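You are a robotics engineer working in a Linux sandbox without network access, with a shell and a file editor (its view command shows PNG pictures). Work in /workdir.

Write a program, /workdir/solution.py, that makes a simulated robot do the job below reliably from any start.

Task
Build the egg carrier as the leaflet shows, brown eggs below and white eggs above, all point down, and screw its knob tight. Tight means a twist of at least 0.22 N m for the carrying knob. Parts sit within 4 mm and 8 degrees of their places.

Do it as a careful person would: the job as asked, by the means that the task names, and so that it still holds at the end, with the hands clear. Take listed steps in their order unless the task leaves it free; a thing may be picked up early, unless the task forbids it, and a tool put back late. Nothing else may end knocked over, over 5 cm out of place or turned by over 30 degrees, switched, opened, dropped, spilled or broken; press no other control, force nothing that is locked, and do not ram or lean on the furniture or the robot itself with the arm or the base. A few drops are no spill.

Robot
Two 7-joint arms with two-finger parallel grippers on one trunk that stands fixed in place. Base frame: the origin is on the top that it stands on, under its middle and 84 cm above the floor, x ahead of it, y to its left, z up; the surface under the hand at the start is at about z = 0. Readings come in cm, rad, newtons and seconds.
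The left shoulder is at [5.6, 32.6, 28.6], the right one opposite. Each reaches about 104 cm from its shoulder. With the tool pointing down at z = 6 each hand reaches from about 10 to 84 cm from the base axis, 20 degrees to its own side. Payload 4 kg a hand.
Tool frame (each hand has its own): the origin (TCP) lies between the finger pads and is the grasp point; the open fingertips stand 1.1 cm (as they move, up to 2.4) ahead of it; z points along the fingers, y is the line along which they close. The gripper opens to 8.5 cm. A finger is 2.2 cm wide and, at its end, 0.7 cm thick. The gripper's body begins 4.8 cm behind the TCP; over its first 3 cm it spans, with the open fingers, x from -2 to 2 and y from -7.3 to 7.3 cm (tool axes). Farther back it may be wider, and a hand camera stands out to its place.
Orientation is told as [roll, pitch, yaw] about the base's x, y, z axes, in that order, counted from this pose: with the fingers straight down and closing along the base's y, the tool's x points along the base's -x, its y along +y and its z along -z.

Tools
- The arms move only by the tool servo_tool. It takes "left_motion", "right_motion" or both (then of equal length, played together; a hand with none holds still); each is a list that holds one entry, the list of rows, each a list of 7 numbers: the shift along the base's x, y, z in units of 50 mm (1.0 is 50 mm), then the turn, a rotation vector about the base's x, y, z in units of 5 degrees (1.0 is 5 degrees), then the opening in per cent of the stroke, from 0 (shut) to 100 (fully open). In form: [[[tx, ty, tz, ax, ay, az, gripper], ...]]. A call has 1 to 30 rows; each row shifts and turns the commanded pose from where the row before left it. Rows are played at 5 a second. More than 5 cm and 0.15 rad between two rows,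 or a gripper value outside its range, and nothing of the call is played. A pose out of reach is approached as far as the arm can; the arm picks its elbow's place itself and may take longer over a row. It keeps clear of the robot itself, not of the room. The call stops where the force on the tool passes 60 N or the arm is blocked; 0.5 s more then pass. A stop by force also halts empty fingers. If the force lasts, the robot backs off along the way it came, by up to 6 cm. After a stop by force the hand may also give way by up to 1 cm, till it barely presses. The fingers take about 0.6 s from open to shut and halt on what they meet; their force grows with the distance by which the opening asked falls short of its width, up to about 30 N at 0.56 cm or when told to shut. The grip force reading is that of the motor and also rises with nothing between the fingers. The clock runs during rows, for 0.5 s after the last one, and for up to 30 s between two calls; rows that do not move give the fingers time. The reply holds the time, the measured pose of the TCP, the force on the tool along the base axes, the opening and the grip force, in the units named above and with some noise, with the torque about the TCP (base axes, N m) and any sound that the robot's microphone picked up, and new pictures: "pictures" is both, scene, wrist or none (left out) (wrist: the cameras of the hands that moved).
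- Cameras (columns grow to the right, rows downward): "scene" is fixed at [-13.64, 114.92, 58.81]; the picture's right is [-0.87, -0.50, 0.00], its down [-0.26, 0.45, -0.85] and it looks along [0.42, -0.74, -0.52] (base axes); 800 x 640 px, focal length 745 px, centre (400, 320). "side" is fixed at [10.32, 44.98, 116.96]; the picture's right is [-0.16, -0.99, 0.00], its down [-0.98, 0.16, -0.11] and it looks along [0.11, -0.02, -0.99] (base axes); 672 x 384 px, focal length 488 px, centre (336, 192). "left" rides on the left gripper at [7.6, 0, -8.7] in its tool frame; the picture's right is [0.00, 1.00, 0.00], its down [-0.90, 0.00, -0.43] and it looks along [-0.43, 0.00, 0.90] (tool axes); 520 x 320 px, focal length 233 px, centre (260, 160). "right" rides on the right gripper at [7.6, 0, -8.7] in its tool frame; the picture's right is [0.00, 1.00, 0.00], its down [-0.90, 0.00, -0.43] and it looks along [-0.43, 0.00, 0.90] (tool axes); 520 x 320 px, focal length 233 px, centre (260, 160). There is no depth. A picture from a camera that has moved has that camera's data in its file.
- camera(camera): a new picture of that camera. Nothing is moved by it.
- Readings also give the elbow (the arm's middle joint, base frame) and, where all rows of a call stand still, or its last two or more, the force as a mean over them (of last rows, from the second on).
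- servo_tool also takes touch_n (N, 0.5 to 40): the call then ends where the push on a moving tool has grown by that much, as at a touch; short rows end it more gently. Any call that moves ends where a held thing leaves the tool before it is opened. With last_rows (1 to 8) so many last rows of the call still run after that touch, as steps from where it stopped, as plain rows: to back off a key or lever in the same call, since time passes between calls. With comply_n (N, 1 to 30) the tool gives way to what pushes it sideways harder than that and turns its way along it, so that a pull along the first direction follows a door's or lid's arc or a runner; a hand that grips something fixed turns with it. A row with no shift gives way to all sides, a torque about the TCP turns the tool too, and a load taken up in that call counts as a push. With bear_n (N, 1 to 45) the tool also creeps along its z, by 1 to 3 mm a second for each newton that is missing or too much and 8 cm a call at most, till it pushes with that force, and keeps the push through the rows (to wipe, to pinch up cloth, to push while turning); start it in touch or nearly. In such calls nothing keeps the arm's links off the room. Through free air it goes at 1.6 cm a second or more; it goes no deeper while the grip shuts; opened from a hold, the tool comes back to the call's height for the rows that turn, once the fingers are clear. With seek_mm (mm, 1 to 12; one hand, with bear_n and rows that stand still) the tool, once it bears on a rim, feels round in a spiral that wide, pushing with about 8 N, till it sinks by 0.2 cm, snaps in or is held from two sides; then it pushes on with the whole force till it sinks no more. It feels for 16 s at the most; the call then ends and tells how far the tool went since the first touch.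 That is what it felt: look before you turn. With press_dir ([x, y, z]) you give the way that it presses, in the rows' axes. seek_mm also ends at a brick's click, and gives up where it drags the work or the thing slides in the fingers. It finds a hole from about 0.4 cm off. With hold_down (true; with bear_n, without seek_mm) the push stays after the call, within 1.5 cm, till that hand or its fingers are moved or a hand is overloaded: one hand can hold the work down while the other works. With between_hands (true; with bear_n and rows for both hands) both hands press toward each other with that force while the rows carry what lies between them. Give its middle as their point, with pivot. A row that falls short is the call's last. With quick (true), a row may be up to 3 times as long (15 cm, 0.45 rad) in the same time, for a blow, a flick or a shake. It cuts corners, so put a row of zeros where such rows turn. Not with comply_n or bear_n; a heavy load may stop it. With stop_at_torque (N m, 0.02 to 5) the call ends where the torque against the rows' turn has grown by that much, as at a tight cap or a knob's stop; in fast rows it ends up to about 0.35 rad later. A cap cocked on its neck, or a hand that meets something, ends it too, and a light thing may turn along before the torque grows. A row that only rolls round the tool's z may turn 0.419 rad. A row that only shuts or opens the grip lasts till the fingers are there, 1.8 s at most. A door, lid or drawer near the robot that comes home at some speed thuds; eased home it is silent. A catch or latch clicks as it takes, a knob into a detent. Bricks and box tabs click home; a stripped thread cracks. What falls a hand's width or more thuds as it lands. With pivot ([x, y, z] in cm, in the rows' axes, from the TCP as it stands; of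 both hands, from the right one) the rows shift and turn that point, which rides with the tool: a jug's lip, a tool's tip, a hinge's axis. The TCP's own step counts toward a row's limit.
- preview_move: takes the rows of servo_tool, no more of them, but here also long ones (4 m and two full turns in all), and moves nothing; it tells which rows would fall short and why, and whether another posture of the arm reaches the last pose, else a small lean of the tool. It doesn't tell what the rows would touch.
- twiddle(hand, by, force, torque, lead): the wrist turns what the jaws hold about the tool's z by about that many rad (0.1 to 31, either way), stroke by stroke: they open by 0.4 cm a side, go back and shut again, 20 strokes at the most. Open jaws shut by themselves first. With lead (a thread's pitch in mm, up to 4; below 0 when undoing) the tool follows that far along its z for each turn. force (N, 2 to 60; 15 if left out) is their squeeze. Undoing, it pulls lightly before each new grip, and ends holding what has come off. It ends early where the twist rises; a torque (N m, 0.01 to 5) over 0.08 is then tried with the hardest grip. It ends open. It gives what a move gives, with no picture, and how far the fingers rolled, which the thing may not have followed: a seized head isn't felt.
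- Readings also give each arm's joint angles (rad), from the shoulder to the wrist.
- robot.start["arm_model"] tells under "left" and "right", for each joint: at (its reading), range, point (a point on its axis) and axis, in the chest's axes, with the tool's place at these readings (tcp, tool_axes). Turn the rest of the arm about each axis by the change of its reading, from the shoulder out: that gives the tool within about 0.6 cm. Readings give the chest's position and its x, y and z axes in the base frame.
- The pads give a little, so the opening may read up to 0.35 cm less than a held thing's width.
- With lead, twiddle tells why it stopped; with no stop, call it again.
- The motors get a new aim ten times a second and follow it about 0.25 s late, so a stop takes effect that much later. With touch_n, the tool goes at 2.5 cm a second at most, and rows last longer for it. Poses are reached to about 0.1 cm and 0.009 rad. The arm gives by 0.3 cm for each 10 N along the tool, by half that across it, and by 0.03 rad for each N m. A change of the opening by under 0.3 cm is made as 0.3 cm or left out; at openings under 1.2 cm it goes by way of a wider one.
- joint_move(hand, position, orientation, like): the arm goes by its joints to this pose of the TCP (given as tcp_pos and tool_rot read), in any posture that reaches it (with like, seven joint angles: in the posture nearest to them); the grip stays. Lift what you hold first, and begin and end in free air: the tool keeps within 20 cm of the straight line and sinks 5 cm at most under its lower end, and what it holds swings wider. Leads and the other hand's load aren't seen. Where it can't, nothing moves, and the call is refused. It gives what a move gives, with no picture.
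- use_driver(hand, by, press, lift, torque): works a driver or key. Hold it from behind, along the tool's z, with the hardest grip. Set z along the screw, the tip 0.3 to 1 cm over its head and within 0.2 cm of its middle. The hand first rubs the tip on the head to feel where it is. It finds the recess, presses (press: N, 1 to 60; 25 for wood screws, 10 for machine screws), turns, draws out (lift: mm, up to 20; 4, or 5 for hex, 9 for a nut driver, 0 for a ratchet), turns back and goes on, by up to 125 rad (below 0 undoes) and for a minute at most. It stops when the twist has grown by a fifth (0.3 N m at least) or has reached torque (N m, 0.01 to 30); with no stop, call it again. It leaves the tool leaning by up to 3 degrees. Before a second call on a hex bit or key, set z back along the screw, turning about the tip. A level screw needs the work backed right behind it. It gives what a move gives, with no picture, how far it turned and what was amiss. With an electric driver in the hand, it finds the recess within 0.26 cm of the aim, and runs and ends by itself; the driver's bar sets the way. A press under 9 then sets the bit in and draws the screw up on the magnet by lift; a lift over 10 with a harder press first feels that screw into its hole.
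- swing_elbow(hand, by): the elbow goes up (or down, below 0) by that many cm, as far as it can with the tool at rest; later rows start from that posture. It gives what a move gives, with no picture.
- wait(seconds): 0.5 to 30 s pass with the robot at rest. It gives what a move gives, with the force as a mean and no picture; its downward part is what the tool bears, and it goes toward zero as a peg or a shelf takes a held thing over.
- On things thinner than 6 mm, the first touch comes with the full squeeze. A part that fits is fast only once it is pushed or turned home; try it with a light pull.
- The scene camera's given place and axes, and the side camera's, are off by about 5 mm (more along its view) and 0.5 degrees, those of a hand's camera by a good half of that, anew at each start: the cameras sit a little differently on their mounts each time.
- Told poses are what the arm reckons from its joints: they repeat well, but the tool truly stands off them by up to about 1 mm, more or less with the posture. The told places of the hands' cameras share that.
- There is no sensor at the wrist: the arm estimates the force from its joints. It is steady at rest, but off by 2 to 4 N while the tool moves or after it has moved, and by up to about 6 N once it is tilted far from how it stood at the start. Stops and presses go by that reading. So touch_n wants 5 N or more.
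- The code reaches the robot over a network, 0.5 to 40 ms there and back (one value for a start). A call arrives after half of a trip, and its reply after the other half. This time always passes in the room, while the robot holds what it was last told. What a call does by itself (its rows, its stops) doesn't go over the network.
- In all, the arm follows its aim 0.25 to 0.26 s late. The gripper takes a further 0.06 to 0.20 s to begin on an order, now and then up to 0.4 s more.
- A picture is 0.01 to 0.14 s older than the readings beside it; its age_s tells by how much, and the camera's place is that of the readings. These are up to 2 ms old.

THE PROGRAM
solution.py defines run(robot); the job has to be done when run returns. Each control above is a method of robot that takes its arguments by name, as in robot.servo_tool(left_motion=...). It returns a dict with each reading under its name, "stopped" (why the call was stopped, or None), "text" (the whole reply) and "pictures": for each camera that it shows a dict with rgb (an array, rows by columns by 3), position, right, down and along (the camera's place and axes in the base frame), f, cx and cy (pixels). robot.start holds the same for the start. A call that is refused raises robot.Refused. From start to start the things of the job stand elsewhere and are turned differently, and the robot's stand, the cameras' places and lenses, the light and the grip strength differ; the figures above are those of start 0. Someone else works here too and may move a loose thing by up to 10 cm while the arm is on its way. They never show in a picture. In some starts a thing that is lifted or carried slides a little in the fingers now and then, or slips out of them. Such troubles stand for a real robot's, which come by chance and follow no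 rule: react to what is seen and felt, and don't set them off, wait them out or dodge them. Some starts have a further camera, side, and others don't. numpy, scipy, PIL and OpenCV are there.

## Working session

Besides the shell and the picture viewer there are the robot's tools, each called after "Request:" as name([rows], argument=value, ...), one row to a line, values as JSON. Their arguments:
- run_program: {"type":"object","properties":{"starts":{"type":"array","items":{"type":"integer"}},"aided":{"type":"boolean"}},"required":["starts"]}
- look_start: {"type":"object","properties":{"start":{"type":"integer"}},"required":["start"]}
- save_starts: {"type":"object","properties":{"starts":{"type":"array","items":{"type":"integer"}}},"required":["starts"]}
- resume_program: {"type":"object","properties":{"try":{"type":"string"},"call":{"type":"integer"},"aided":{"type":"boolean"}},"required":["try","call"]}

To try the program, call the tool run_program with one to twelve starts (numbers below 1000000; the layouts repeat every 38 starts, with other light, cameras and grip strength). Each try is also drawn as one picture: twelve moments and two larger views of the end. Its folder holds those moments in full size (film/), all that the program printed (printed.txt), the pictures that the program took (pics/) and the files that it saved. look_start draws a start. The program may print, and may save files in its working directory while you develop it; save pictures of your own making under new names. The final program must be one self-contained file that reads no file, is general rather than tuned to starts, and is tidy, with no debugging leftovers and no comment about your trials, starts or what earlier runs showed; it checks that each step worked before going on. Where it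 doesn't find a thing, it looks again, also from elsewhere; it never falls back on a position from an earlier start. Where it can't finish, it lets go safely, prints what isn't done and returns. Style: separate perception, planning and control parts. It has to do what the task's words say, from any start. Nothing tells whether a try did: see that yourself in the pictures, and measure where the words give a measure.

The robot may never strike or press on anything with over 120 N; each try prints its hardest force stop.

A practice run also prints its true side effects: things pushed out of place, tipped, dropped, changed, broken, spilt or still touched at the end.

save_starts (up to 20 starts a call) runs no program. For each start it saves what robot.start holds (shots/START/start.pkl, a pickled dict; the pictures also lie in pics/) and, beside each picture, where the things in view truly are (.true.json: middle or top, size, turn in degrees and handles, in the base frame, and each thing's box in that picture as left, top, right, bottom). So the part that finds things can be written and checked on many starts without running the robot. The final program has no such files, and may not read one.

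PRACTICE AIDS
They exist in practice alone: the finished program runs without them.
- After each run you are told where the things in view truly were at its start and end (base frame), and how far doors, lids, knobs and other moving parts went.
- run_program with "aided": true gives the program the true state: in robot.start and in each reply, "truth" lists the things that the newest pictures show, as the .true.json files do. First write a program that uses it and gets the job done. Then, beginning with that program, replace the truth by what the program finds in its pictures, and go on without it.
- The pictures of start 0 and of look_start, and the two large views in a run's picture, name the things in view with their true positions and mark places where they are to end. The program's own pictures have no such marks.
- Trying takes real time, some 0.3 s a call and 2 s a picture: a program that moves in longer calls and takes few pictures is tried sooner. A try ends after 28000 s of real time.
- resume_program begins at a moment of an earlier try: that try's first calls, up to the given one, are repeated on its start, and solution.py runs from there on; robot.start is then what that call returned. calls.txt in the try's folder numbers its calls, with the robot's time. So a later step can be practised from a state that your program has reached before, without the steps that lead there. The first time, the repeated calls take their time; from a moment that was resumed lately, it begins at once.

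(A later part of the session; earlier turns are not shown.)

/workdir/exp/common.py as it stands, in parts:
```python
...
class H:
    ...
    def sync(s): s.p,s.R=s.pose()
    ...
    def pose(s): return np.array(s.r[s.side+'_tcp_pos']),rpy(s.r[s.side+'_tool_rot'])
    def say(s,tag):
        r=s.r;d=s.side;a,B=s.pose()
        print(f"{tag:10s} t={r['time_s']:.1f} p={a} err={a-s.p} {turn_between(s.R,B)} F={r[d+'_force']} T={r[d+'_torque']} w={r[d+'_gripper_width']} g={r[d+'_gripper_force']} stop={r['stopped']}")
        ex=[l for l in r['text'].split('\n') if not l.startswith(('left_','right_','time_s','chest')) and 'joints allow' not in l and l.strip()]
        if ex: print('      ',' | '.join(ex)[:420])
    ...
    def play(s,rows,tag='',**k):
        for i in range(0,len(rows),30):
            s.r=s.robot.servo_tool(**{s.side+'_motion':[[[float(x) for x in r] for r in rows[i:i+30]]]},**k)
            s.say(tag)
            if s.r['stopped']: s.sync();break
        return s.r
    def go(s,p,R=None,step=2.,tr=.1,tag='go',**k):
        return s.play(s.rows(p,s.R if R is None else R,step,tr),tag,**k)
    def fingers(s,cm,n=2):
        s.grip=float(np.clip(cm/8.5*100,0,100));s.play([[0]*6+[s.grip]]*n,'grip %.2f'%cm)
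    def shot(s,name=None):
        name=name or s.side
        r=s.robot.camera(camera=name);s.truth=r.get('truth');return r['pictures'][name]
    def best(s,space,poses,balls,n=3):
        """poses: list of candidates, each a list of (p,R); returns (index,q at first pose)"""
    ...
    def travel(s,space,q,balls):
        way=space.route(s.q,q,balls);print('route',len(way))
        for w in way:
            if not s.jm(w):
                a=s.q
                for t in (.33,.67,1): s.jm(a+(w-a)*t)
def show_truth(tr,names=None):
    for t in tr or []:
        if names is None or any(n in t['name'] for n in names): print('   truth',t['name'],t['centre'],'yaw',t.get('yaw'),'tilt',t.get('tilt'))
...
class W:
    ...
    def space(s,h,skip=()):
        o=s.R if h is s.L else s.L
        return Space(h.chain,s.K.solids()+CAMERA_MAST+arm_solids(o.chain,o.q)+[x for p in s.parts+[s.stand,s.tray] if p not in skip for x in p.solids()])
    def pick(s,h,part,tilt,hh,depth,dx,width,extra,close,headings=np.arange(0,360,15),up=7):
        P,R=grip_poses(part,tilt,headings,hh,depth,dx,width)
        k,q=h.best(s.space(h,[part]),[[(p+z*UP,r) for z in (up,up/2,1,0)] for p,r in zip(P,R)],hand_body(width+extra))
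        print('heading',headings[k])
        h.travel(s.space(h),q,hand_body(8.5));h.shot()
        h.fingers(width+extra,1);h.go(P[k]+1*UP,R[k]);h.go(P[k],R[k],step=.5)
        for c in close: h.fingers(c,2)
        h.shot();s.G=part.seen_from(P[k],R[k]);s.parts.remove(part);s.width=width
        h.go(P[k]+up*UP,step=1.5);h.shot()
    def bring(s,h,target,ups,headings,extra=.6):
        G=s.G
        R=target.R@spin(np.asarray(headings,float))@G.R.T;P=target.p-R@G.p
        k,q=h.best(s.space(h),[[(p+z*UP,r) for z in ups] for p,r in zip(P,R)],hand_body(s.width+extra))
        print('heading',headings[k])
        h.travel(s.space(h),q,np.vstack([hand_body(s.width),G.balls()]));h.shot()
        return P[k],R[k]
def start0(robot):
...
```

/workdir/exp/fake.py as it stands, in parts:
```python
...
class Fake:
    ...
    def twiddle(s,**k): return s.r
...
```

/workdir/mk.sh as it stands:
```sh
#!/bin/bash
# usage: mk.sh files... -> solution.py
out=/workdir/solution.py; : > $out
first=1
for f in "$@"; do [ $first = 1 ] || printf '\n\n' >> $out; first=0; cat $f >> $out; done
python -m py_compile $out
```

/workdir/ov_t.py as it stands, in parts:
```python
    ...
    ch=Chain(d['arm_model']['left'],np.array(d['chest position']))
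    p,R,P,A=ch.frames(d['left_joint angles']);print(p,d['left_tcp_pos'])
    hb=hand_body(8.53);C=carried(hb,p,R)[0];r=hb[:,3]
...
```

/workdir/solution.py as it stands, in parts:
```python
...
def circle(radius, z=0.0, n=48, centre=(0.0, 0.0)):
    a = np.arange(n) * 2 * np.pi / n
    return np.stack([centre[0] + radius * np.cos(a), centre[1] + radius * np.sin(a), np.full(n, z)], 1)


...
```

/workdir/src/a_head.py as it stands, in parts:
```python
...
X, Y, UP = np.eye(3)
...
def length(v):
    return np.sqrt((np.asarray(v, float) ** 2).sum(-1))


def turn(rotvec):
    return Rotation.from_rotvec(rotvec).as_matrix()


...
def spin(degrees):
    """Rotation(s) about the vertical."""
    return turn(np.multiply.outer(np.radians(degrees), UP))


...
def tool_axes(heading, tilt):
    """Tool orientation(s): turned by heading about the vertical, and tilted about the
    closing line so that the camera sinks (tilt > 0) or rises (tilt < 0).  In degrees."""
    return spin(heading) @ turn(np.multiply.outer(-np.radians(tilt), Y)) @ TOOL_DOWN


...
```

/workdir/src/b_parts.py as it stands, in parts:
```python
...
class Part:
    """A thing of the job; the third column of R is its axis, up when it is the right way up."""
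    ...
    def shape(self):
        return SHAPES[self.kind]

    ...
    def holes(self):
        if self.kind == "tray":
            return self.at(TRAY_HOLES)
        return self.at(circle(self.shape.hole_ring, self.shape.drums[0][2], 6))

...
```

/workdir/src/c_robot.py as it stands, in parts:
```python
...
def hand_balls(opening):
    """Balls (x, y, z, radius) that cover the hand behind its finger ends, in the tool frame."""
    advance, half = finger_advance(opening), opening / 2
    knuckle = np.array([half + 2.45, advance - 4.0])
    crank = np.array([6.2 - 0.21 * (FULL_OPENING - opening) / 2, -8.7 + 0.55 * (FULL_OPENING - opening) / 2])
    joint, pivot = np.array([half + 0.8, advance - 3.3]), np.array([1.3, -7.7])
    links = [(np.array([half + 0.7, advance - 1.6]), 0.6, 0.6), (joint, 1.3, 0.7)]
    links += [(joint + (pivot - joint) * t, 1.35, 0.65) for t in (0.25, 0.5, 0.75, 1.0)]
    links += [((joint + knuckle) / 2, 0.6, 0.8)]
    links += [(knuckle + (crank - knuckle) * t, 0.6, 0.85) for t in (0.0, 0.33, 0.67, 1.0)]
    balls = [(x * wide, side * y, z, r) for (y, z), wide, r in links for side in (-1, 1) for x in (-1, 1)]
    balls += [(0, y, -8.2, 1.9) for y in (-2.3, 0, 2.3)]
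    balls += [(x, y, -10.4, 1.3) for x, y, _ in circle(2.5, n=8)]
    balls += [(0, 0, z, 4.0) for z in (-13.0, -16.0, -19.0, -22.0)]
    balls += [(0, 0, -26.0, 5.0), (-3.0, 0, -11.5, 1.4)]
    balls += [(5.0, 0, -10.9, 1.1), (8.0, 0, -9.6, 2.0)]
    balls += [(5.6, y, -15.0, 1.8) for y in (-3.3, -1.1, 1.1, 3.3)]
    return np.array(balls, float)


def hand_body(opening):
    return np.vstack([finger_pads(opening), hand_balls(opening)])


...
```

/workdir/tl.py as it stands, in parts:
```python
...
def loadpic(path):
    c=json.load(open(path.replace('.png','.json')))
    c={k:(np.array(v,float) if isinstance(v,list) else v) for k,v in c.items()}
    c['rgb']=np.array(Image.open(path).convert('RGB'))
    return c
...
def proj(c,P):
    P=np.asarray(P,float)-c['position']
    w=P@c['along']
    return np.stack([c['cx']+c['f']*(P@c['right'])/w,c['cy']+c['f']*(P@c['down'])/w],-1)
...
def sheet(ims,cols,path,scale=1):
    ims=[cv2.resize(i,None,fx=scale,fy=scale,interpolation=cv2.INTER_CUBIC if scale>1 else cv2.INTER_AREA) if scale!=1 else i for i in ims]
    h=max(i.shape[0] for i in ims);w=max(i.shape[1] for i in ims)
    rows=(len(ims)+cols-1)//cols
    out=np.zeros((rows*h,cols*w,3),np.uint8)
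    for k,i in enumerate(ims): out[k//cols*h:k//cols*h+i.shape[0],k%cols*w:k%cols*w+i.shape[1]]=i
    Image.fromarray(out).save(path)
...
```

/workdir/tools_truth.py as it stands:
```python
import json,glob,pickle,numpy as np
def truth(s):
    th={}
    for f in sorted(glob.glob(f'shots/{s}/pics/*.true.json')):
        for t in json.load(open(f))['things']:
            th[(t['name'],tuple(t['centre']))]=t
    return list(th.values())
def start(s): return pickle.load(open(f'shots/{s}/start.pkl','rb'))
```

View /workdir/view/a.png

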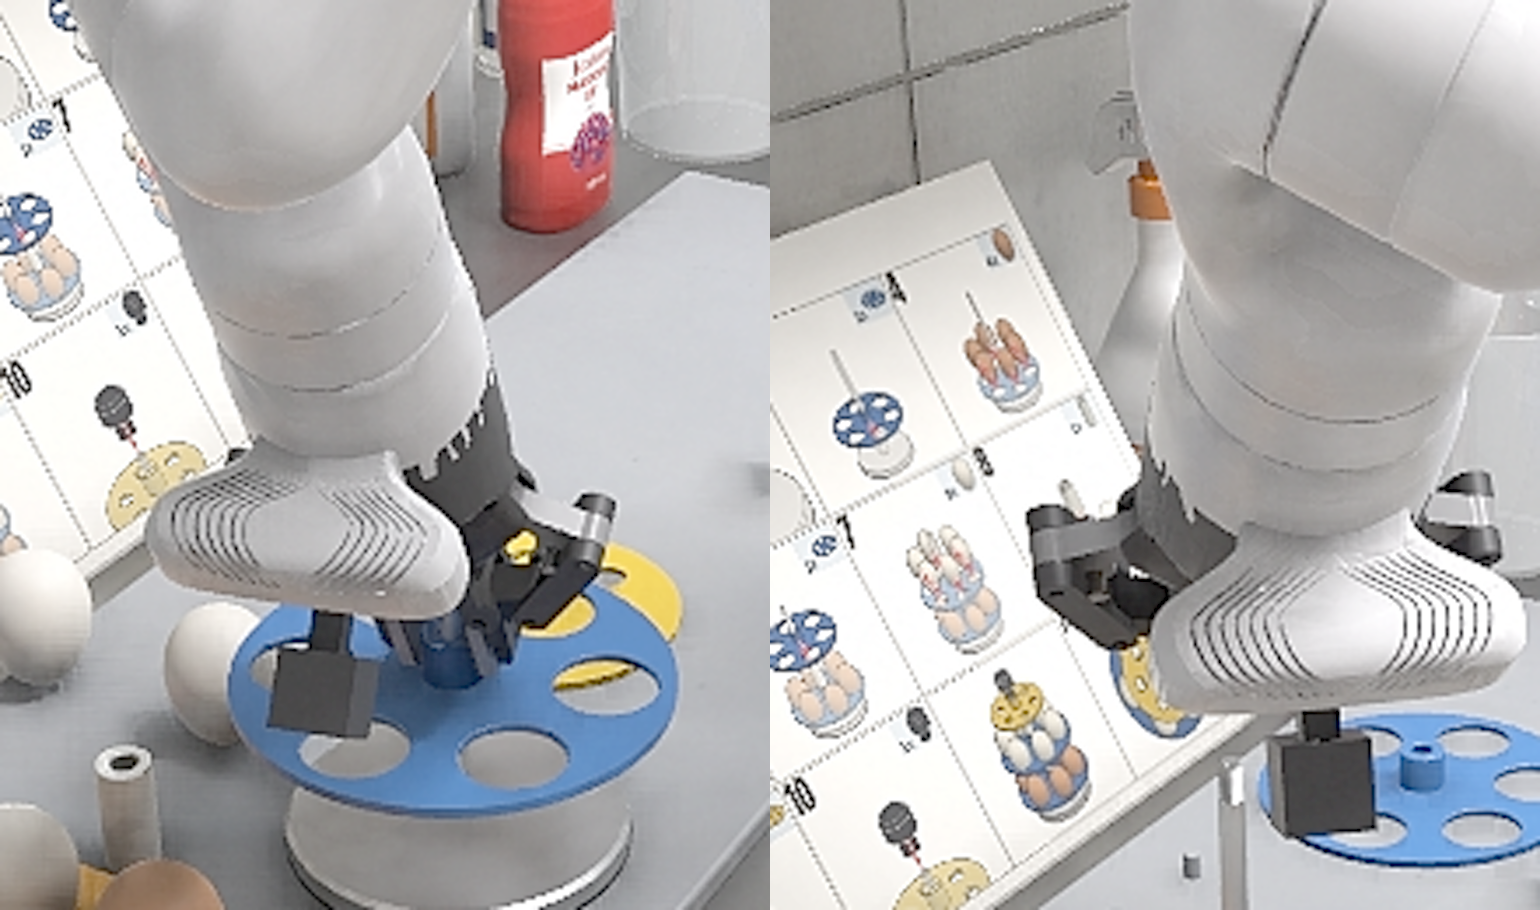

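```bash
cd /workdir && python -c "
from tools_truth import *
for s in (0,4,6,7): print(s,start(s)['left_tcp_pos'])"; cat > exp/e4.py <<'E'
def run(robot):
    w=W(robot);L,Rr=w.L,w.R
    k,q=Rr.best(w.space(Rr),[[(np.array([28,-36,30.]),tool_axes(0,0))]*2],hand_body(8.5));Rr.travel(w.space(Rr),q,hand_body(8.5))
    key=round(L.p[1],1)
    sets={KEY0:[(-2.6,0),(-3.4,0),(-4.2,0),(-5,0),(-5.8,0)],KEY4:[(-2.8,2.),(-4,2.),(-5,2.),(-2.8,-2),(-4,-2),(-2.5,4.5)],KEY6:[(3,0),(4.5,0),(6,0),(9,0),(8,2),(6,3.5)]}
    probes=sets[key]
    if key==KEY0:
        for h in (30,-60):
            k,q=L.best(w.space(L),[[(np.array([8,78,22.]),tool_axes(h,0))]*2],hand_body(8.5));L.travel(w.space(L),q,hand_body(8.5))
            L.fingers(2.2);L.shot('scene')
        for tl in (50,):
            k,q=L.best(w.space(L),[[(np.array([10,74,28.]),tool_axes(120,tl))]*2],hand_body(8.5));L.travel(w.space(L),q,hand_body(8.5))
            L.shot('scene')
    L.fingers(2.2)
    R=tool_axes(0,0);top=np.array([27,51.5,21.])
    k,q=L.best(w.space(L),[[(top+z*UP,R) for z in (5,3)]],hand_body(8.5));L.travel(w.space(L),q,hand_body(8.5))
    for x,y in probes:
        base=top-R@np.array([x,y,0])
        L.go(base+4*UP,R,step=3);L.go(base+(-1 if abs(x)>2.7 else 1)*UP,step=2)
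        L.go(base-15*UP,step=.6,touch_n=7,tag='probe')
        print('PROBE',x,y,'z_tool',round(L.pose()[0][2]-21,2),L.r['stopped'] is not None)
        L.go(np.r_[L.p[:2],25],step=3)
E
python - <<'E'
import sys,os; sys.path.insert(0,'/workdir'); os.chdir('/workdir')
from tools_truth import *
s=open('exp/e4.py').read()
for k in (0,4,6): s=s.replace('KEY%d'%k,str(round(start(k)['left_tcp_pos'][1],1)))
open('exp/e4.py','w').write(s)
E
./mk.sh src/a_head.py src/b_parts.py src/c_robot.py src/e_space.py exp/arm.py exp/common.py exp/e4.py; for s in 0 4 6; do python exp/fake.py $s | grep -E "best|route|Error|line|cpu"; done
```

```text
0 [35.26, 41.36, 36.79]
4 [34.89, 49.46, 36.82]
6 [20.87, 78.18, 25.86]
7 [16.33, 65.69, 33.68]
best 0 hand 3.0 arm 3.0 slack 0.46 [ 1.383 -0.55   0.912  2.072  0.43   1.442  2.533]
route 2
best 0 hand 3.0 arm 3.0 slack 0.6 [-1.981  0.509 -0.687  1.605  0.345  1.152 -2.451]
route 1
best 0 hand 3.0 arm 3.0 slack 0.89 [-1.981  0.51  -0.687  1.605  0.346  1.152 -0.881]
route 1
best 0 hand 3.0 arm 3.0 slack 0.28 [-1.981  0.336 -1.296  2.25   1.387  1.208  0.919]
route 1
best 0 hand 3.0 arm 3.0 slack 0.46 [-2.499 -0.229 -1.496  2.003 -0.248  1.167 -2.037]
route 1
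cpu 0.261624813079834
best 0 hand 3.0 arm 3.0 slack 0.46 [ 1.383 -0.55   0.912  2.072  0.43   1.442  2.533]
route 2
best 0 hand 3.0 arm 3.0 slack 0.45 [-0.725 -0.007  0.002  2.03   0.     1.119 -2.415]
route 2
cpu 0.17842817306518555
best 0 hand 3.0 arm 3.0 slack 0.46 [ 1.383 -0.55   0.912  2.072  0.43   1.442  2.533]
route 2
best 0 hand 3.0 arm 3.0 slack 0.45 [-0.725 -0.007  0.002  2.03   0.     1.119 -2.415]
route 1
cpu 0.15206694602966309
```

Request:
run_program(starts=[0,4,6], aided=true)

```text
start 0: the program ran to its end; ended at 70 s after 32 calls; force stops 0; side effects: none; picture: runs/008_start0/film.png
truly, at the start (base frame, cm): short spacer middle [15.6, 43.9, 1.0], turned -92.0 degrees; egg plate middle [38.5, 16.5, 2.5], turned -90.0 degrees; brown egg middle [24.0, 76.8, 4.6], turned -90.0 degrees; brown egg middle [9.3, 72.6, 2.3], turned 95.0 degrees; brown egg middle [24.0, 64.8, 4.6], turned -90.0 degrees; brown egg middle [30.0, 76.8, 4.6], turned -90.0 degrees; brown egg middle [30.0, 70.8, 4.6], turned -90.0 degrees; brown egg middle [30.0, 64.8, 4.6], turned -90.0 degrees; long spacer middle [36.3, 58.5, 3.5], turned -176.0 degrees; egg plate middle [26.5, -6.7, 2.5], turned 63.0 degrees; white egg middle [36.0, 76.8, 4.6], turned -90.0 degrees; white egg middle [46.4, 51.1, 4.2], turned -175.0 degrees; white egg middle [36.0, 64.8, 4.6], turned -90.0 degrees; white egg middle [42.0, 76.8, 4.6], turned -90.0 degrees; white egg middle [42.0, 70.8, 4.6], turned -90.0 degrees; white egg middle [37.8, 50.8, 4.2], turned -20.0 degrees
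truly, at the end (base frame, cm): short spacer middle [15.6, 43.9, 1.0], turned -92.0 degrees; egg plate middle [38.5, 16.5, 2.5], turned -90.0 degrees; brown egg middle [24.0, 76.8, 4.6], turned -90.0 degrees; brown egg middle [9.3, 72.6, 2.3], turned 95.0 degrees; brown egg middle [24.0, 64.8, 4.6], turned -90.0 degrees; brown egg middle [30.0, 76.8, 4.6], turned -90.0 degrees; brown egg middle [30.0, 70.8, 4.6], turned -90.0 degrees; brown egg middle [30.0, 64.8, 4.6], turned -90.0 degrees; long spacer middle [36.3, 58.5, 3.5], turned -176.0 degrees; egg plate middle [26.5, -6.7, 2.5], turned 63.0 degrees; white egg middle [36.0, 76.8, 4.6], turned -90.0 degrees; white egg middle [46.4, 51.1, 4.2], turned -175.0 degrees; white egg middle [36.0, 64.8, 4.6], turned -90.0 degrees; white egg middle [42.0, 76.8, 4.6], turned -90.0 degrees; white egg middle [42.0, 70.8, 4.6], turned -90.0 degrees; white egg middle [37.8, 50.8, 4.2], turned -20.0 degrees
0.005 -0.004] F=[-0.9, 0.0, 2.5] T=[0.03, -0.04, 0.07] w=2.16 g=0.1 stop=stopped in row 14 (left hand): the force on the tool changed by as much as was asked; the commanded pose now lies on the row's line, as far along as the tool got
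       stopped in row 14 (left hand): the force on the tool changed by as much as was asked; the commanded pose now lies on the row's line, as far along as the tool got
PROBE -4.2 0 z_tool -8.36 True
go         t=55.1 p=[22.72 51.46 24.97] err=[-0.11 -0.02 -0.03] [ 0.002 -0.     0.002] F=[0.6, -0.4, 0.3] T=[-0.02, 0.29, 0.14] w=2.16 g=0.1 stop=None
go         t=55.8 p=[22.   51.47 24.97] err=[ 0.   -0.03 -0.03] [ 0.005 -0.    -0.004] F=[0.7, -0.8, 0.3] T=[0.24, 0.24, 0.15] w=2.16 g=0.0 stop=None
go         t=57.0 p=[21.99 51.46 19.92] err=[-0.01 -0.04 -0.08] [ 0.002  0.002 -0.002] F=[-0.1, 0.8, 1.8] T=[-0.11, 0.11, 0.34] w=2.16 g=0.1 stop=None
probe      t=60.8 p=[21.9  51.51 12.65] err=[-0.1   0.01  6.65] [ 0.002 -0.002 -0.002] F=[0.3, 0.5, 2.6] T=[-0.1, 0.18, 0.2] w=2.16 g=0.0 stop=stopped in row 14 (left hand): the force on the tool changed by as much as was asked; the commanded pose now lies on the row's line, as far along as the tool got
       stopped in row 14 (left hand): the force on the tool changed by as much as was asked; the commanded pose now lies on the row's line, as far along as the tool got
PROBE -5 0 z_tool -8.35 True
go         t=62.3 p=[21.9  51.48 25.03] err=[ 0.   -0.03  0.03] [ 0.002  0.004 -0.   ] F=[-1.0, 0.3, -0.2] T=[0.1, -0.12, 0.07] w=2.16 g=0.1 stop=None
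go         t=63.1 p=[21.28 51.46 25.05] err=[ 0.08 -0.04  0.05] [ 0.002 -0.    -0.002] F=[1.4, 0.3, 1.3] T=[0.09, 0.28, 0.08] w=2.16 g=0.0 stop=None
go         t=64.2 p=[21.25 51.44 20.03] err=[ 0.05 -0.06  0.03] [-0.002  0.003  0.005] F=[-0.4, -0.8, 3.5] T=[0.04, 0.03, 0.16] w=2.16 g=0.1 stop=None
probe      t=68.6 p=[21.25 51.48 11.13] err=[ 0.05 -0.02  5.13] [-0.002  0.002  0.007] F=[-0.5, 0.3, 0.1] T=[0.0, 0.01, 0.18] w=2.16 g=0.1 stop=stopped in row 17 (left hand): the force on the tool changed by as much as was asked; the commanded pose now lies on the row's line, as far along as the tool got
       stopped in row 17 (left hand): the force on the tool changed by as much as was asked; the commanded pose now lies on the row's line, as far along as the tool got
PROBE -5.8 0 z_tool -9.87 True
go         t=70.1 p=[21.27 51.47 25.01] err=[ 0.02 -0.01  0.01] [ 0.002  0.002 -0.002] F=[-0.4, 0.5, -0.6] T=[-0.06, 0.14, -0.01] w=2.16 g=0.1 stop=None

start 4: the program ran to its end; ended at 64 s after 29 calls; force stops 0; side effects: none; picture: runs/008_start4/film.png
truly, at the start (base frame, cm): short spacer middle [39.5, 42.8, 2.4], turned 42.0 degrees; egg plate middle [23.2, 22.7, 2.5], turned -27.0 degrees; brown egg middle [24.0, 76.8, 4.6], turned -90.0 degrees; brown egg middle [24.0, 70.8, 4.6], turned -90.0 degrees; brown egg middle [20.3, 39.8, 4.2], turned -138.0 degrees; brown egg middle [30.0, 76.8, 4.6], turned -90.0 degrees; brown egg middle [30.0, 70.8, 4.6], turned -90.0 degrees; brown egg middle [30.0, 64.8, 4.6], turned -90.0 degrees; long spacer middle [43.7, 25.2, 3.5], turned 80.0 degrees; egg plate middle [21.5, 1.0, 2.5], turned 71.0 degrees; white egg middle [36.0, 76.8, 4.6], turned -90.0 degrees; white egg middle [36.0, 70.8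, 4.6], turned -90.0 degrees; white egg middle [36.0, 64.8, 4.6], turned -90.0 degrees; white egg middle [42.0, 76.8, 4.6], turned -90.0 degrees; white egg middle [42.0, 70.8, 4.6], turned -90.0 degrees; white egg middle [42.0, 64.8, 4.6], turned -90.0 degrees
truly, at the end (base frame, cm): short spacer middle [39.5, 42.8, 2.4], turned 42.0 degrees; egg plate middle [23.2, 22.7, 2.5], turned -27.0 degrees; brown egg middle [24.0, 76.8, 4.6], turned -90.0 degrees; brown egg middle [24.0, 70.8, 4.6], turned -90.0 degrees; brown egg middle [20.3, 39.8, 4.2], turned -138.0 degrees; brown egg middle [30.0, 76.8, 4.6], turned -90.0 degrees; brown egg middle [30.0, 70.8, 4.6], turned -90.0 degrees; brown egg middle [30.0, 64.8, 4.6], turned -90.0 degrees; long spacer middle [43.7, 25.2, 3.5], turned 81.0 degrees; egg plate middle [21.5, 1.0, 2.5], turned 71.0 degrees; white egg middle [36.0, 76.8, 4.6], turned -90.0 degrees; white egg middle [36.0, 70.8, 4.6], turned -90.0 degrees; white egg middle [36.0, 64.8, 4.6], turned -90.0 degrees; white egg middle [42.0, 76.8, 4.6], turned -90.0 degrees; white egg middle [42.0, 70.8, 4.6], turned -90.0 degrees; white egg middle [42.0, 64.8, 4.6], turned -90.0 degrees
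] [-0.003  0.004  0.002] F=[0.1, -0.9, -0.5] T=[0.13, -0.05, 0.03] w=2.2 g=0.1 stop=None
go         t=37.5 p=[24.16 53.39 20.05] err=[-0.04 -0.11  0.05] [-0.002  0.004  0.002] F=[-0.2, -0.9, 0.5] T=[0.05, 0.05, 0.13] w=2.2 g=0.1 stop=None
probe      t=42.0 p=[24.12 53.47 10.81] err=[-0.08 -0.03  4.81] [-0.003  0.002  0.   ] F=[-0.8, -0.1, -0.1] T=[-0.09, -0.07, 0.03] w=2.2 g=0.1 stop=stopped in row 18 (left hand): the force on the tool changed by as much as was asked; the commanded pose now lies on the row's line, as far along as the tool got
       stopped in row 18 (left hand): the force on the tool changed by as much as was asked; the commanded pose now lies on the row's line, as far along as the tool got
PROBE -2.8 -2 z_tool -10.19 True
go         t=43.5 p=[24.14 53.43 25.06] err=[ 0.02 -0.04  0.06] [ 0.005 -0.002 -0.   ] F=[-0.2, -1.1, -0.2] T=[0.0, -0.02, 0.09] w=2.2 g=0.1 stop=None
go         t=44.2 p=[23.04 53.42 25.03] err=[ 0.04 -0.08  0.03] [-0.002  0.002  0.   ] F=[0.2, -0.4, -1.8] T=[0.01, 0.12, -0.01] w=2.2 g=0.0 stop=None
go         t=45.4 p=[23.01 53.42 20.  ] err=[ 0.01 -0.08  0.  ] [-0.004  0.003  0.002] F=[0.3, -0.3, -0.1] T=[-0.02, 0.05, 0.1] w=2.2 g=0.0 stop=None
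probe      t=51.0 p=[23.01 53.5   7.87] err=[0.01 0.   1.87] [-0.007  0.004  0.003] F=[-0.4, 1.6, -2.0] T=[-0.18, 0.1, 0.17] w=2.2 g=0.0 stop=stopped in row 22 (left hand): the force on the tool changed by as much as was asked; the commanded pose now lies on the row's line, as far along as the tool got
       stopped in row 22 (left hand): the force on the tool changed by as much as was asked; the commanded pose now lies on the row's line, as far along as the tool got
PROBE -4 -2 z_tool -13.13 True
go         t=52.9 p=[23.01 53.44 25.04] err=[ 0.   -0.06  0.04] [ 0.005 -0.002 -0.003] F=[-0.3, 0.3, 1.2] T=[-0.04, 0.07, -0.05] w=2.2 g=0.0 stop=None
go         t=54.0 p=[24.53 46.92 25.04] err=[ 0.03 -0.08  0.04] [ 0.009 -0.003 -0.006] F=[-0.2, -0.6, -0.2] T=[-0.03, 0.14, 0.0] w=2.2 g=0.1 stop=None
go         t=54.9 p=[24.51 46.91 22.  ] err=[ 0.01 -0.09  0.  ] [ 0.005 -0.003 -0.003] F=[-0.2, -0.1, -0.3] T=[-0.02, -0.01, 0.09] w=2.2 g=0.1 stop=None
probe      t=61.9 p=[24.56 46.94  6.13] err=[ 0.06 -0.06  0.13] [ 0.007 -0.003 -0.005] F=[-0.1, 0.5, -0.1] T=[-0.21, 0.08, 0.13] w=2.2 g=0.0 stop=None
PROBE -2.5 4.5 z_tool -14.87 False
go         t=63.8 p=[24.53 46.89 25.13] err=[ 0.03 -0.11  0.13] [ 0.008 -0.007 -0.005] F=[-0.2, -0.4, -1.2] T=[0.16, 0.05, -0.09] w=2.2 g=0.0 stop=None

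start 6: the program ran to its end; ended at 60 s after 28 calls; force stops 0; side effects: none; picture: runs/008_start6/film.png
truly, at the start (base frame, cm): short spacer middle [37.9, 24.1, 2.4], turned -125.0 degrees; egg plate middle [21.4, 29.3, 2.5], turned 92.0 degrees; brown egg middle [24.0, 76.8, 4.6], turned -90.0 degrees; brown egg middle [24.0, 70.8, 4.6], turned -90.0 degrees; brown egg middle [24.0, 64.8, 4.6], turned -90.0 degrees; brown egg middle [30.0, 76.8, 4.6], turned -90.0 degrees; brown egg middle [30.0, 70.8, 4.6], turned -90.0 degrees; brown egg middle [30.0, 64.8, 4.6], turned -90.0 degrees; long spacer middle [42.8, 13.5, 3.5], turned -156.0 degrees; egg plate middle [22.1, -1.4, 2.5], turned -46.0 degrees; white egg middle [36.0, 76.8, 4.6], turned -90.0 degrees; white egg middle [38.4, 41.6, 4.2], turned 79.0 degrees; white egg middle [36.0, 64.8, 4.6], turned -90.0 degrees; white egg middle [42.0, 76.8, 4.6], turned -90.0 degrees; white egg middle [42.0, 70.8, 4.6], turned -90.0 degrees; white egg middle [42.0, 64.8, 4.6], turned -90.0 degrees
truly, at the end (base frame, cm): short spacer middle [37.9, 24.1, 2.4], turned -125.0 degrees; egg plate middle [21.4, 29.3, 2.5], turned 92.0 degrees; brown egg middle [24.0, 76.8, 4.6], turned -90.0 degrees; brown egg middle [24.0, 70.8, 4.6], turned -90.0 degrees; brown egg middle [24.0, 64.8, 4.6], turned -90.0 degrees; brown egg middle [30.0, 76.8, 4.6], turned -90.0 degrees; brown egg middle [30.0, 70.8, 4.6], turned -90.0 degrees; brown egg middle [30.0, 64.8, 4.6], turned -90.0 degrees; long spacer middle [42.8, 13.5, 3.5], turned -156.0 degrees; egg plate middle [22.1, -1.4, 2.5], turned -46.0 degrees; white egg middle [36.0, 76.8, 4.6], turned -90.0 degrees; white egg middle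 [38.4, 41.6, 4.2], turned 79.0 degrees; white egg middle [36.0, 64.8, 4.6], turned -90.0 degrees; white egg middle [42.0, 76.8, 4.6], turned -90.0 degrees; white egg middle [42.0, 70.8, 4.6], turned -90.0 degrees; white egg middle [42.0, 64.8, 4.6], turned -90.0 degrees
.01] [-0.006 -0.004 -0.002] F=[0.0, -1.5, -0.8] T=[0.28, -0.01, 0.02] w=2.25 g=0.0 stop=None
go         t=34.9 p=[36.02 51.58 19.96] err=[ 0.02  0.08 -0.04] [-0.006 -0.005 -0.002] F=[-0.3, -1.1, -0.4] T=[0.18, -0.14, -0.01] w=2.25 g=0.1 stop=None
probe      t=38.8 p=[36.19 51.54 12.25] err=[0.19 0.04 6.25] [-0.006 -0.002 -0.002] F=[-0.5, -1.4, 0.0] T=[0.36, -0.13, 0.0] w=2.25 g=0.0 stop=stopped in row 15 (left hand): the force on the tool changed by as much as was asked; the commanded pose now lies on the row's line, as far along as the tool got
       stopped in row 15 (left hand): the force on the tool changed by as much as was asked; the commanded pose now lies on the row's line, as far along as the tool got
PROBE 9 0 z_tool -8.75 True
go         t=40.5 p=[36.08 51.58 25.14] err=[-0.11  0.04  0.14] [ 0.003 -0.007  0.002] F=[-0.8, -0.4, -0.5] T=[0.21, -0.37, -0.05] w=2.25 g=0.0 stop=None
go         t=41.2 p=[34.88 49.55 25.11] err=[-0.12  0.05  0.11] [ 0.005 -0.005  0.   ] F=[-1.2, -0.6, 0.4] T=[0.22, -0.12, 0.04] w=2.25 g=0.0 stop=None
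go         t=42.3 p=[34.87 49.54 20.04] err=[-0.13  0.04  0.04] [ 0.003 -0.002  0.   ] F=[-0.1, -1.2, -0.8] T=[0.28, 0.0, 0.08] w=2.25 g=0.0 stop=None
probe      t=48.3 p=[34.83 49.52  6.14] err=[-0.17  0.02  0.14] [ 0.003 -0.002  0.   ] F=[1.0, -0.9, -1.8] T=[0.14, 0.04, 0.08] w=2.25 g=0.0 stop=None
PROBE 8 2 z_tool -14.86 False
go         t=50.2 p=[34.86 49.55 25.15] err=[-0.14  0.05  0.15] [ 0.005 -0.005  0.   ] F=[-0.4, -1.1, 0.6] T=[0.17, -0.12, -0.05] w=2.25 g=0.1 stop=None
go         t=50.9 p=[32.86 48.01 25.1 ] err=[-0.14  0.01  0.1 ] [ 0.005 -0.005  0.   ] F=[-0.1, -0.8, 1.5] T=[0.19, 0.09, 0.05] w=2.25 g=0.0 stop=None
go         t=52.0 p=[32.85 48.01 20.05] err=[-0.15  0.01  0.05] [ 0.003 -0.002  0.   ] F=[-0.8, -1.0, 0.1] T=[0.31, -0.25, 0.02] w=2.25 g=0.1 stop=None
probe      t=58.2 p=[32.84 47.99  6.88] err=[-0.16 -0.01  0.88] [ 0.005 -0.002  0.   ] F=[0.8, -2.6, 0.5] T=[0.49, 0.16, -0.12] w=2.25 g=0.0 stop=stopped in row 24 (left hand): the force on the tool changed by as much as was asked; the commanded pose now lies on the row's line, as far along as the tool got
       stopped in row 24 (left hand): the force on the tool changed by as much as was asked; the commanded pose now lies on the row's line, as far along as the tool got
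PROBE 6 3.5 z_tool -14.12 True
go         t=60.2 p=[32.85 48.01 25.06] err=[0.01 0.02 0.06] [-0.002 -0.001 -0.   ] F=[0.5, -1.6, -0.3] T=[0.22, -0.04, 0.07] w=2.25 g=0.0 stop=None
```

```bash
cd /workdir; for d in $(ls -d runs/* | tail -3); do echo $d; grep -E "PROBE|REFUSED" $d/printed.txt; ls -l --time-style=full-iso $d/pics | awk 'NR==2{print $7} END{print $7}'; done
```

```text
runs/008_start0
PROBE -2.6 0 z_tool -10.04 True
PROBE -3.4 0 z_tool -8.35 True
PROBE -4.2 0 z_tool -8.36 True
PROBE -5 0 z_tool -8.35 True
PROBE -5.8 0 z_tool -9.87 True
00:00:00.000000000
00:00:00.000000000
runs/008_start4
PROBE -2.8 2.0 z_tool -10.18 True
PROBE -4 2.0 z_tool -14.91 False
PROBE -5 2.0 z_tool -14.88 False
PROBE -2.8 -2 z_tool -10.19 True
PROBE -4 -2 z_tool -13.13 True
PROBE -2.5 4.5 z_tool -14.87 False
00:00:00.000000000
00:00:00.000000000
runs/008_start6
PROBE 3 0 z_tool -10.13 True
PROBE 4.5 0 z_tool -11.14 True
PROBE 6 0 z_tool -10.49 True
PROBE 9 0 z_tool -8.75 True
PROBE 8 2 z_tool -14.86 False
PROBE 6 3.5 z_tool -14.12 True
00:00:00.000000000
00:00:00.000000000
```

```bash
cd /workdir && cat > /tmp/v.py <<'E'
import sys; sys.path.insert(0,'/workdir')
from tl import *
import solution as S
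ims=[]
for f,p,R in zip(sorted(glob.glob('runs/008_start0/pics/*_scene.png'))[1:],([8,78,22.],[8,78,22.],[10,74,28.]),(S.tool_axes(30,0),S.tool_axes(-60,0),S.tool_axes(120,50))):
    c=loadpic(f);p=np.array(p);u,v=proj(c,p-8*R[:,2]).astype(int)
    a=np.pad(c['rgb'],((200,200),(200,200),(0,0)))[v+200-190:v+200+170,u+200-170:u+200+170]
    a=cv2.resize((255*(a/255)**.55).astype(np.uint8),None,fx=1.5,fy=1.5,interpolation=cv2.INTER_CUBIC)
    for P in ((-3.4,0,-8.35),(-5.1,0,-8.35),(-5.8,0,-9.9),(9,0,-8.75),(0,0,0)):
        x=(proj(c,p+R@P)-[u-170,v-190])*1.5;cv2.circle(a,tuple(x.astype(int)),3,(255,0,0),-1)
    ims.append(a)
sheet(ims,3,'view/a.png')
E
python /tmp/v.py
```

```text
(no output)
```

View /workdir/view/a.png

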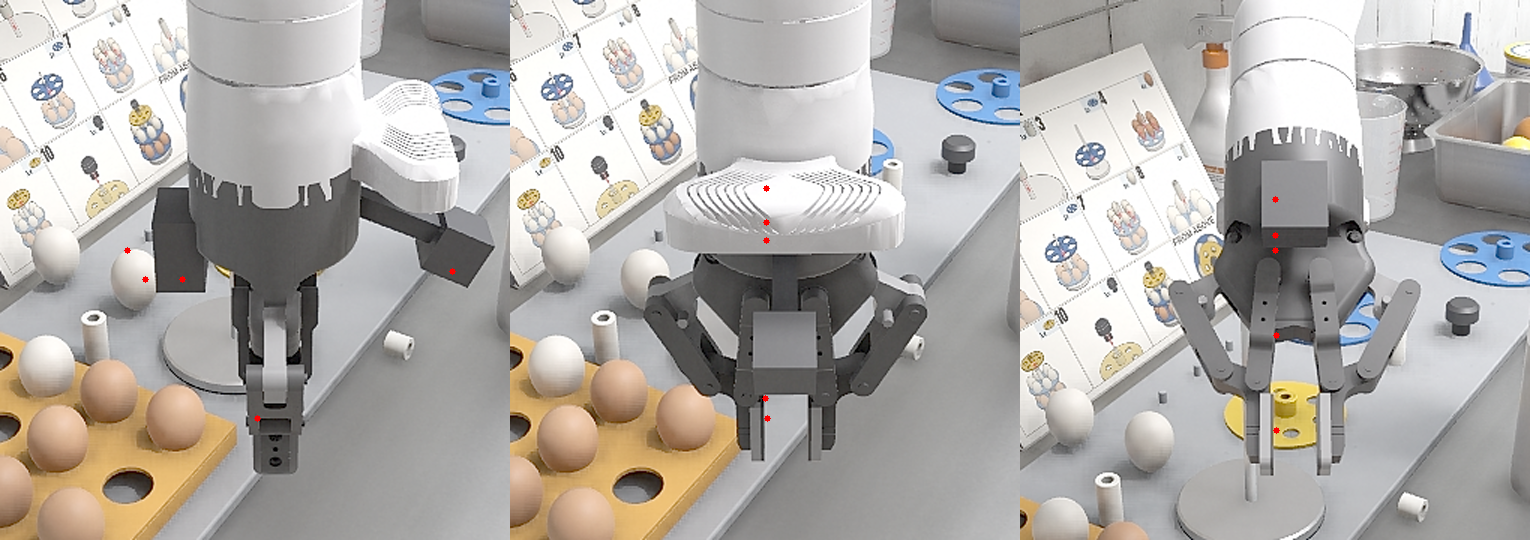

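```bash
cd /workdir && python - <<'E'
s=open('src/c_robot.py').read()
old=s[s.index("    balls += [(0, y, -8.2, 1.9)"):s.index("    return np.array(balls, float)")]
new='''    balls += [(0, y, -8.2, 1.9) for y in (-2.3, 0, 2.3)] + [(0, y, -6.5, 1.75) for y in (-1.0, 1.0)]
    balls += [(x, y, -11.0, 1.2) for x, y, _ in circle(2.7, n=10)]
    balls += [(0, 0, z, 4.0) for z in (-14.0, -16.5, -19.0, -22.0)] + [(0, 0, -26.0, 5.0)]
    balls += [(-4.95, y, z, 0.75) for y in (-0.8, 0.0, 0.8) for z in (-8.95, -10.5, -12.1)]      # plug
    balls += [(-3.8, 0, -9.3, 1.1), (5.2, 0, -11.3, 1.0), (8.2, 0, -9.9, 2.1)]                   # camera
    balls += [(5.6, y, -15.0, 1.9) for y in (-3.2, -1.1, 1.1, 3.2)]
'''
s=s.replace(old,new);open('src/c_robot.py','w').write(s)
s=open('exp/common.py').read()
s=s.replace('''h.go(P[k],R[k],step=.5)
''','''h.go(P[k],R[k],step=.5)
        h.shot('scene');mine=[t for t in (h.truth or []) if part.kind.split()[-1] in t['name']]
        if mine and part.kind not in ('knob','lid') and min(length(np.array(t['centre'])-part.p) for t in mine)>.5:
            t=min(mine,key=lambda t:length(np.array(t['centre'])-part.p)+100*any(length(np.array(t['centre'])-o.p)<.5 for o in s.parts));print('MOVED',t)
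            h.go(P[k]+up*UP);part.p=np.array(t['centre'])
            return s.pick(h,part,tilt,hh,depth,dx,width,extra,close,headings,up)
''')
open('exp/common.py','w').write(s)
E
cat > exp/e5.py <<'E'
LONG2=(27.27,22.62);LID=(31.87,37.24);KNOB=(23.7,13.06)
def thread(w,h,kind,z,R0=np.eye(3),headings=np.arange(0,360,15)):
    t=Part(kind,np.array([27,51.5,z]),R0);half=t.shape.height/2
    top=21+half-z
    P,R=w.bring(h,t,[top+2,top-2,top/2,top/4,0],headings)
    h.go(P+(top+.5)*UP,R,step=.7);h.shot()
    h.go(P+(top-1.)*UP,step=.25,touch_n=6,tag='enter')
    if h.r['stopped']:
        h.play([[0]*6+[h.grip]]*2,'seek',bear_n=8,seek_mm=4,press_dir=[0,0,-1]);h.sync();P=np.r_[h.p[:2],P[2]]
    h.go(P+.6*UP,step=.8,tag='down',comply_n=3)
    h.go(h.p-1*UP,step=.15,touch_n=6,tag='seat');h.shot()
    h.fingers(w.width+.8)
    h.go(h.p+2*UP,step=1);h.go(P+(top+3)*UP);h.shot();h.shot('scene');show_truth(h.truth,['spacer','plate'])
    w.parts.append(t)
def eggs(w):
    L=w.L
    w.pick(L,w.n['long'],38,.6,0,.5,2.,1.2,[0],headings=np.arange(0,360,15))
    thread(w,L,'long spacer',4.7)
    w.pick(L,w.n['plate'],38,-.2,0,.5,2.2,1.5,[0],headings=np.arange(0,360,15))
    thread(w,L,'plate',7.9,spin(-90),np.arange(0,360,60))
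    plate=w.parts[-1]
    for egg,hole,lean,dz in ((w.parts[2],3,0,-.6),(w.parts[0],2,8,0),(w.parts[2+1],1,20,0),(w.parts[1],4,12,.4)):
        print('egg',egg.p,'lean',lean)
        w.pick(L,egg,10,.3,.9,0,4.28,.9,[3.9])
        t=Part(egg.kind,plate.holes()[hole]+1.2*UP,turn(np.radians(lean)*Y));print('to',t.p)
        P,R=w.bring(L,t,[7,3,1,0],np.arange(0,360,15))
        L.go(P+.8*UP,R,step=1.)
        L.go(P+dz*UP,step=.1,touch_n=5,tag='seat');L.shot();show_truth([x for x in L.truth or [] if x['centre'][2]>6])
        L.fingers(5.);L.go(P+7*UP);L.shot();show_truth([x for x in L.truth or [] if x['centre'][2]>6])
        w.parts.append(t)
def knob(w):
    L=w.L
    w.pick(L,w.n['knob'],0,.6,.7,0,3.55,1.5,[0],headings=np.arange(0,360,15))
    t=Part('knob',np.array([27,51.5,22.8]))
    P,R=w.bring(L,t,[3,0,-1.4],np.arange(0,360,15))
    L.go(P+.5*UP,R,step=.7);L.shot();L.shot('scene')
    L.go(P-2*UP,step=.15,touch_n=6,tag='enter');L.shot();L.shot('scene')
    for by in (6.28,6.28,12.5,31,31):
        L.r=L.robot.twiddle(hand='left',by=by,force=20,torque=.3,lead=1.25);L.sync();L.say('twiddle');print(L.r['text'][-600:]);L.shot();L.shot('scene')
    L.go(L.p+4*UP);L.shot()
def run(robot):
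    w=start0(robot);L,Rr=w.L,w.R
    k,q=Rr.best(w.space(Rr),[[(np.array([28,-36,30.]),tool_axes(0,0))]*2],hand_body(8.5));Rr.travel(w.space(Rr),q,hand_body(8.5))
    if abs(robot.start['pictures']['scene']['position'][0]+13.64)<.02: eggs(w)
    else: knob(w)
E
./mk.sh src/a_head.py src/b_parts.py src/c_robot.py src/e_space.py exp/arm.py exp/common.py exp/e5.py; for s in 0 4; do python exp/fake.py $s 2>&1| grep -E "best|heading|Error|line|cpu"; done
```

```text
best 0 hand 3.0 arm 3.0 slack 0.46 [ 1.383 -0.55   0.912  2.072  0.43   1.442  2.533]
best 18 hand 1.21 arm 2.94 slack 0.6 [-1.457  1.038 -0.953  1.424  0.265  1.439 -1.027]
heading 270
best 0 hand 0.85 arm 3.0 slack 0.44 [-1.794  0.737 -1.253  1.644  0.124  1.601 -1.085]
heading 0
best 0 hand 0.63 arm 2.85 slack 0.29 [-0.938  1.19  -1.461  2.21   0.959  0.663 -2.566]
heading 0
best 0 hand 0.74 arm 3.0 slack 0.4 [-1.825  1.026 -1.595  1.674  0.37   1.639 -1.429]
heading 0
best 21 hand 0.57 arm 3.0 slack 0.59 [-1.842  1.103 -1.54   1.87   0.999  1.291 -2.313]
heading 315
best 22 hand 0.52 arm 3.0 slack 0.44 [-1.862  1.015 -1.672  2.001  0.858  1.364 -1.932]
heading 330
best 20 hand 0.57 arm 3.0 slack 0.55 [-1.977  1.096 -1.553  1.913  0.961  1.334 -1.955]
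heading 300
best 4 hand 0.63 arm 3.0 slack 0.35 [-1.636  0.99  -1.723  2.074  1.006  1.385  2.702]
heading 60
best 3 hand 0.57 arm 3.0 slack 0.54 [-1.84   1.094 -1.558  1.925  1.257  1.284  2.283]
heading 45
best 21 hand -0.39 arm -3.5 slack 0.44 [-1.35   1.016 -1.674  2.003  0.919  1.569  2.506]
heading 315
best 9 hand 0.57 arm 3.0 slack 0.49 [-1.785  1.128 -1.495  1.718  1.276  1.55   0.887]
heading 135
best 15 hand 0.54 arm 3.0 slack 0.21 [-1.872  0.956 -1.806  2.208  0.931  1.412  2.796]
heading 225
cpu 1.7467377185821533
best 0 hand 3.0 arm 3.0 slack 0.46 [ 1.383 -0.55   0.912  2.072  0.43   1.442  2.533]
best 16 hand 1.92 arm 3.0 slack 0.13 [ 0.061  0.391 -0.98   2.311  0.531  0.675 -2.482]
heading 240
best 8 hand 1.67 arm 3.0 slack 0.45 [-0.724 -0.029  0.002  1.981  0.     1.19  -2.415]
heading 120
cpu 0.45571136474609375
```

```bash
cd /workdir && sed -i 's/(w.parts\[2+1\],1,20,0)/(w.parts[2+1],1,-20,0)/' exp/e5.py && ./mk.sh src/a_head.py src/b_parts.py src/c_robot.py src/e_space.py exp/arm.py exp/common.py exp/e5.py; python exp/fake.py 0 2>&1| grep -E "best|Error|line|cpu" | tail -6
```

```text
best 4 hand 0.63 arm 3.0 slack 0.35 [-1.636  0.99  -1.723  2.074  1.006  1.385  2.702]
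best 3 hand 0.57 arm 3.0 slack 0.54 [-1.84   1.094 -1.558  1.925  1.257  1.284  2.283]
best 9 hand -0.57 arm 3.0 slack 0.15 [-1.694  0.944 -1.832  2.271  1.034  1.207 -0.618]
best 9 hand 0.57 arm 3.0 slack 0.49 [-1.785  1.128 -1.495  1.718  1.276  1.55   0.887]
best 15 hand 0.54 arm 3.0 slack 0.21 [-1.872  0.956 -1.806  2.208  0.931  1.412  2.796]
cpu 1.7540185451507568
```

```bash
cd /workdir && sed -i 's/(w.parts\[2+1\],1,-20,0)/(w.parts[2+1],1,20,0)/; s/turn(np.radians(lean)\*Y)/turn(np.radians(lean)*np.cross(UP,unit((plate.holes()[hole]-plate.p)*[1,1,0])))/' exp/e5.py && ./mk.sh src/a_head.py src/b_parts.py src/c_robot.py src/e_space.py exp/arm.py exp/common.py exp/e5.py; python exp/fake.py 0 2>&1| grep -E "best|Error|line|cpu" | tail -7
```

```text
best 20 hand 0.57 arm 3.0 slack 0.55 [-1.977  1.096 -1.553  1.913  0.961  1.334 -1.955]
best 5 hand 0.44 arm 3.0 slack 0.36 [-1.66   0.992 -1.719  2.068  0.99   1.364  2.47 ]
best 3 hand 0.57 arm 3.0 slack 0.54 [-1.84   1.094 -1.558  1.925  1.257  1.284  2.283]
best 21 hand -0.08 arm -1.95 slack 0.32 [-1.262  0.997 -1.724  2.113  1.022  1.615  2.309]
best 9 hand 0.57 arm 3.0 slack 0.49 [-1.785  1.128 -1.495  1.718  1.276  1.55   0.887]
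best 2 hand 0.49 arm 3.0 slack 0.23 [-1.953  0.96  -1.794  2.194  0.894  1.356  0.028]
cpu 1.7152283191680908
```

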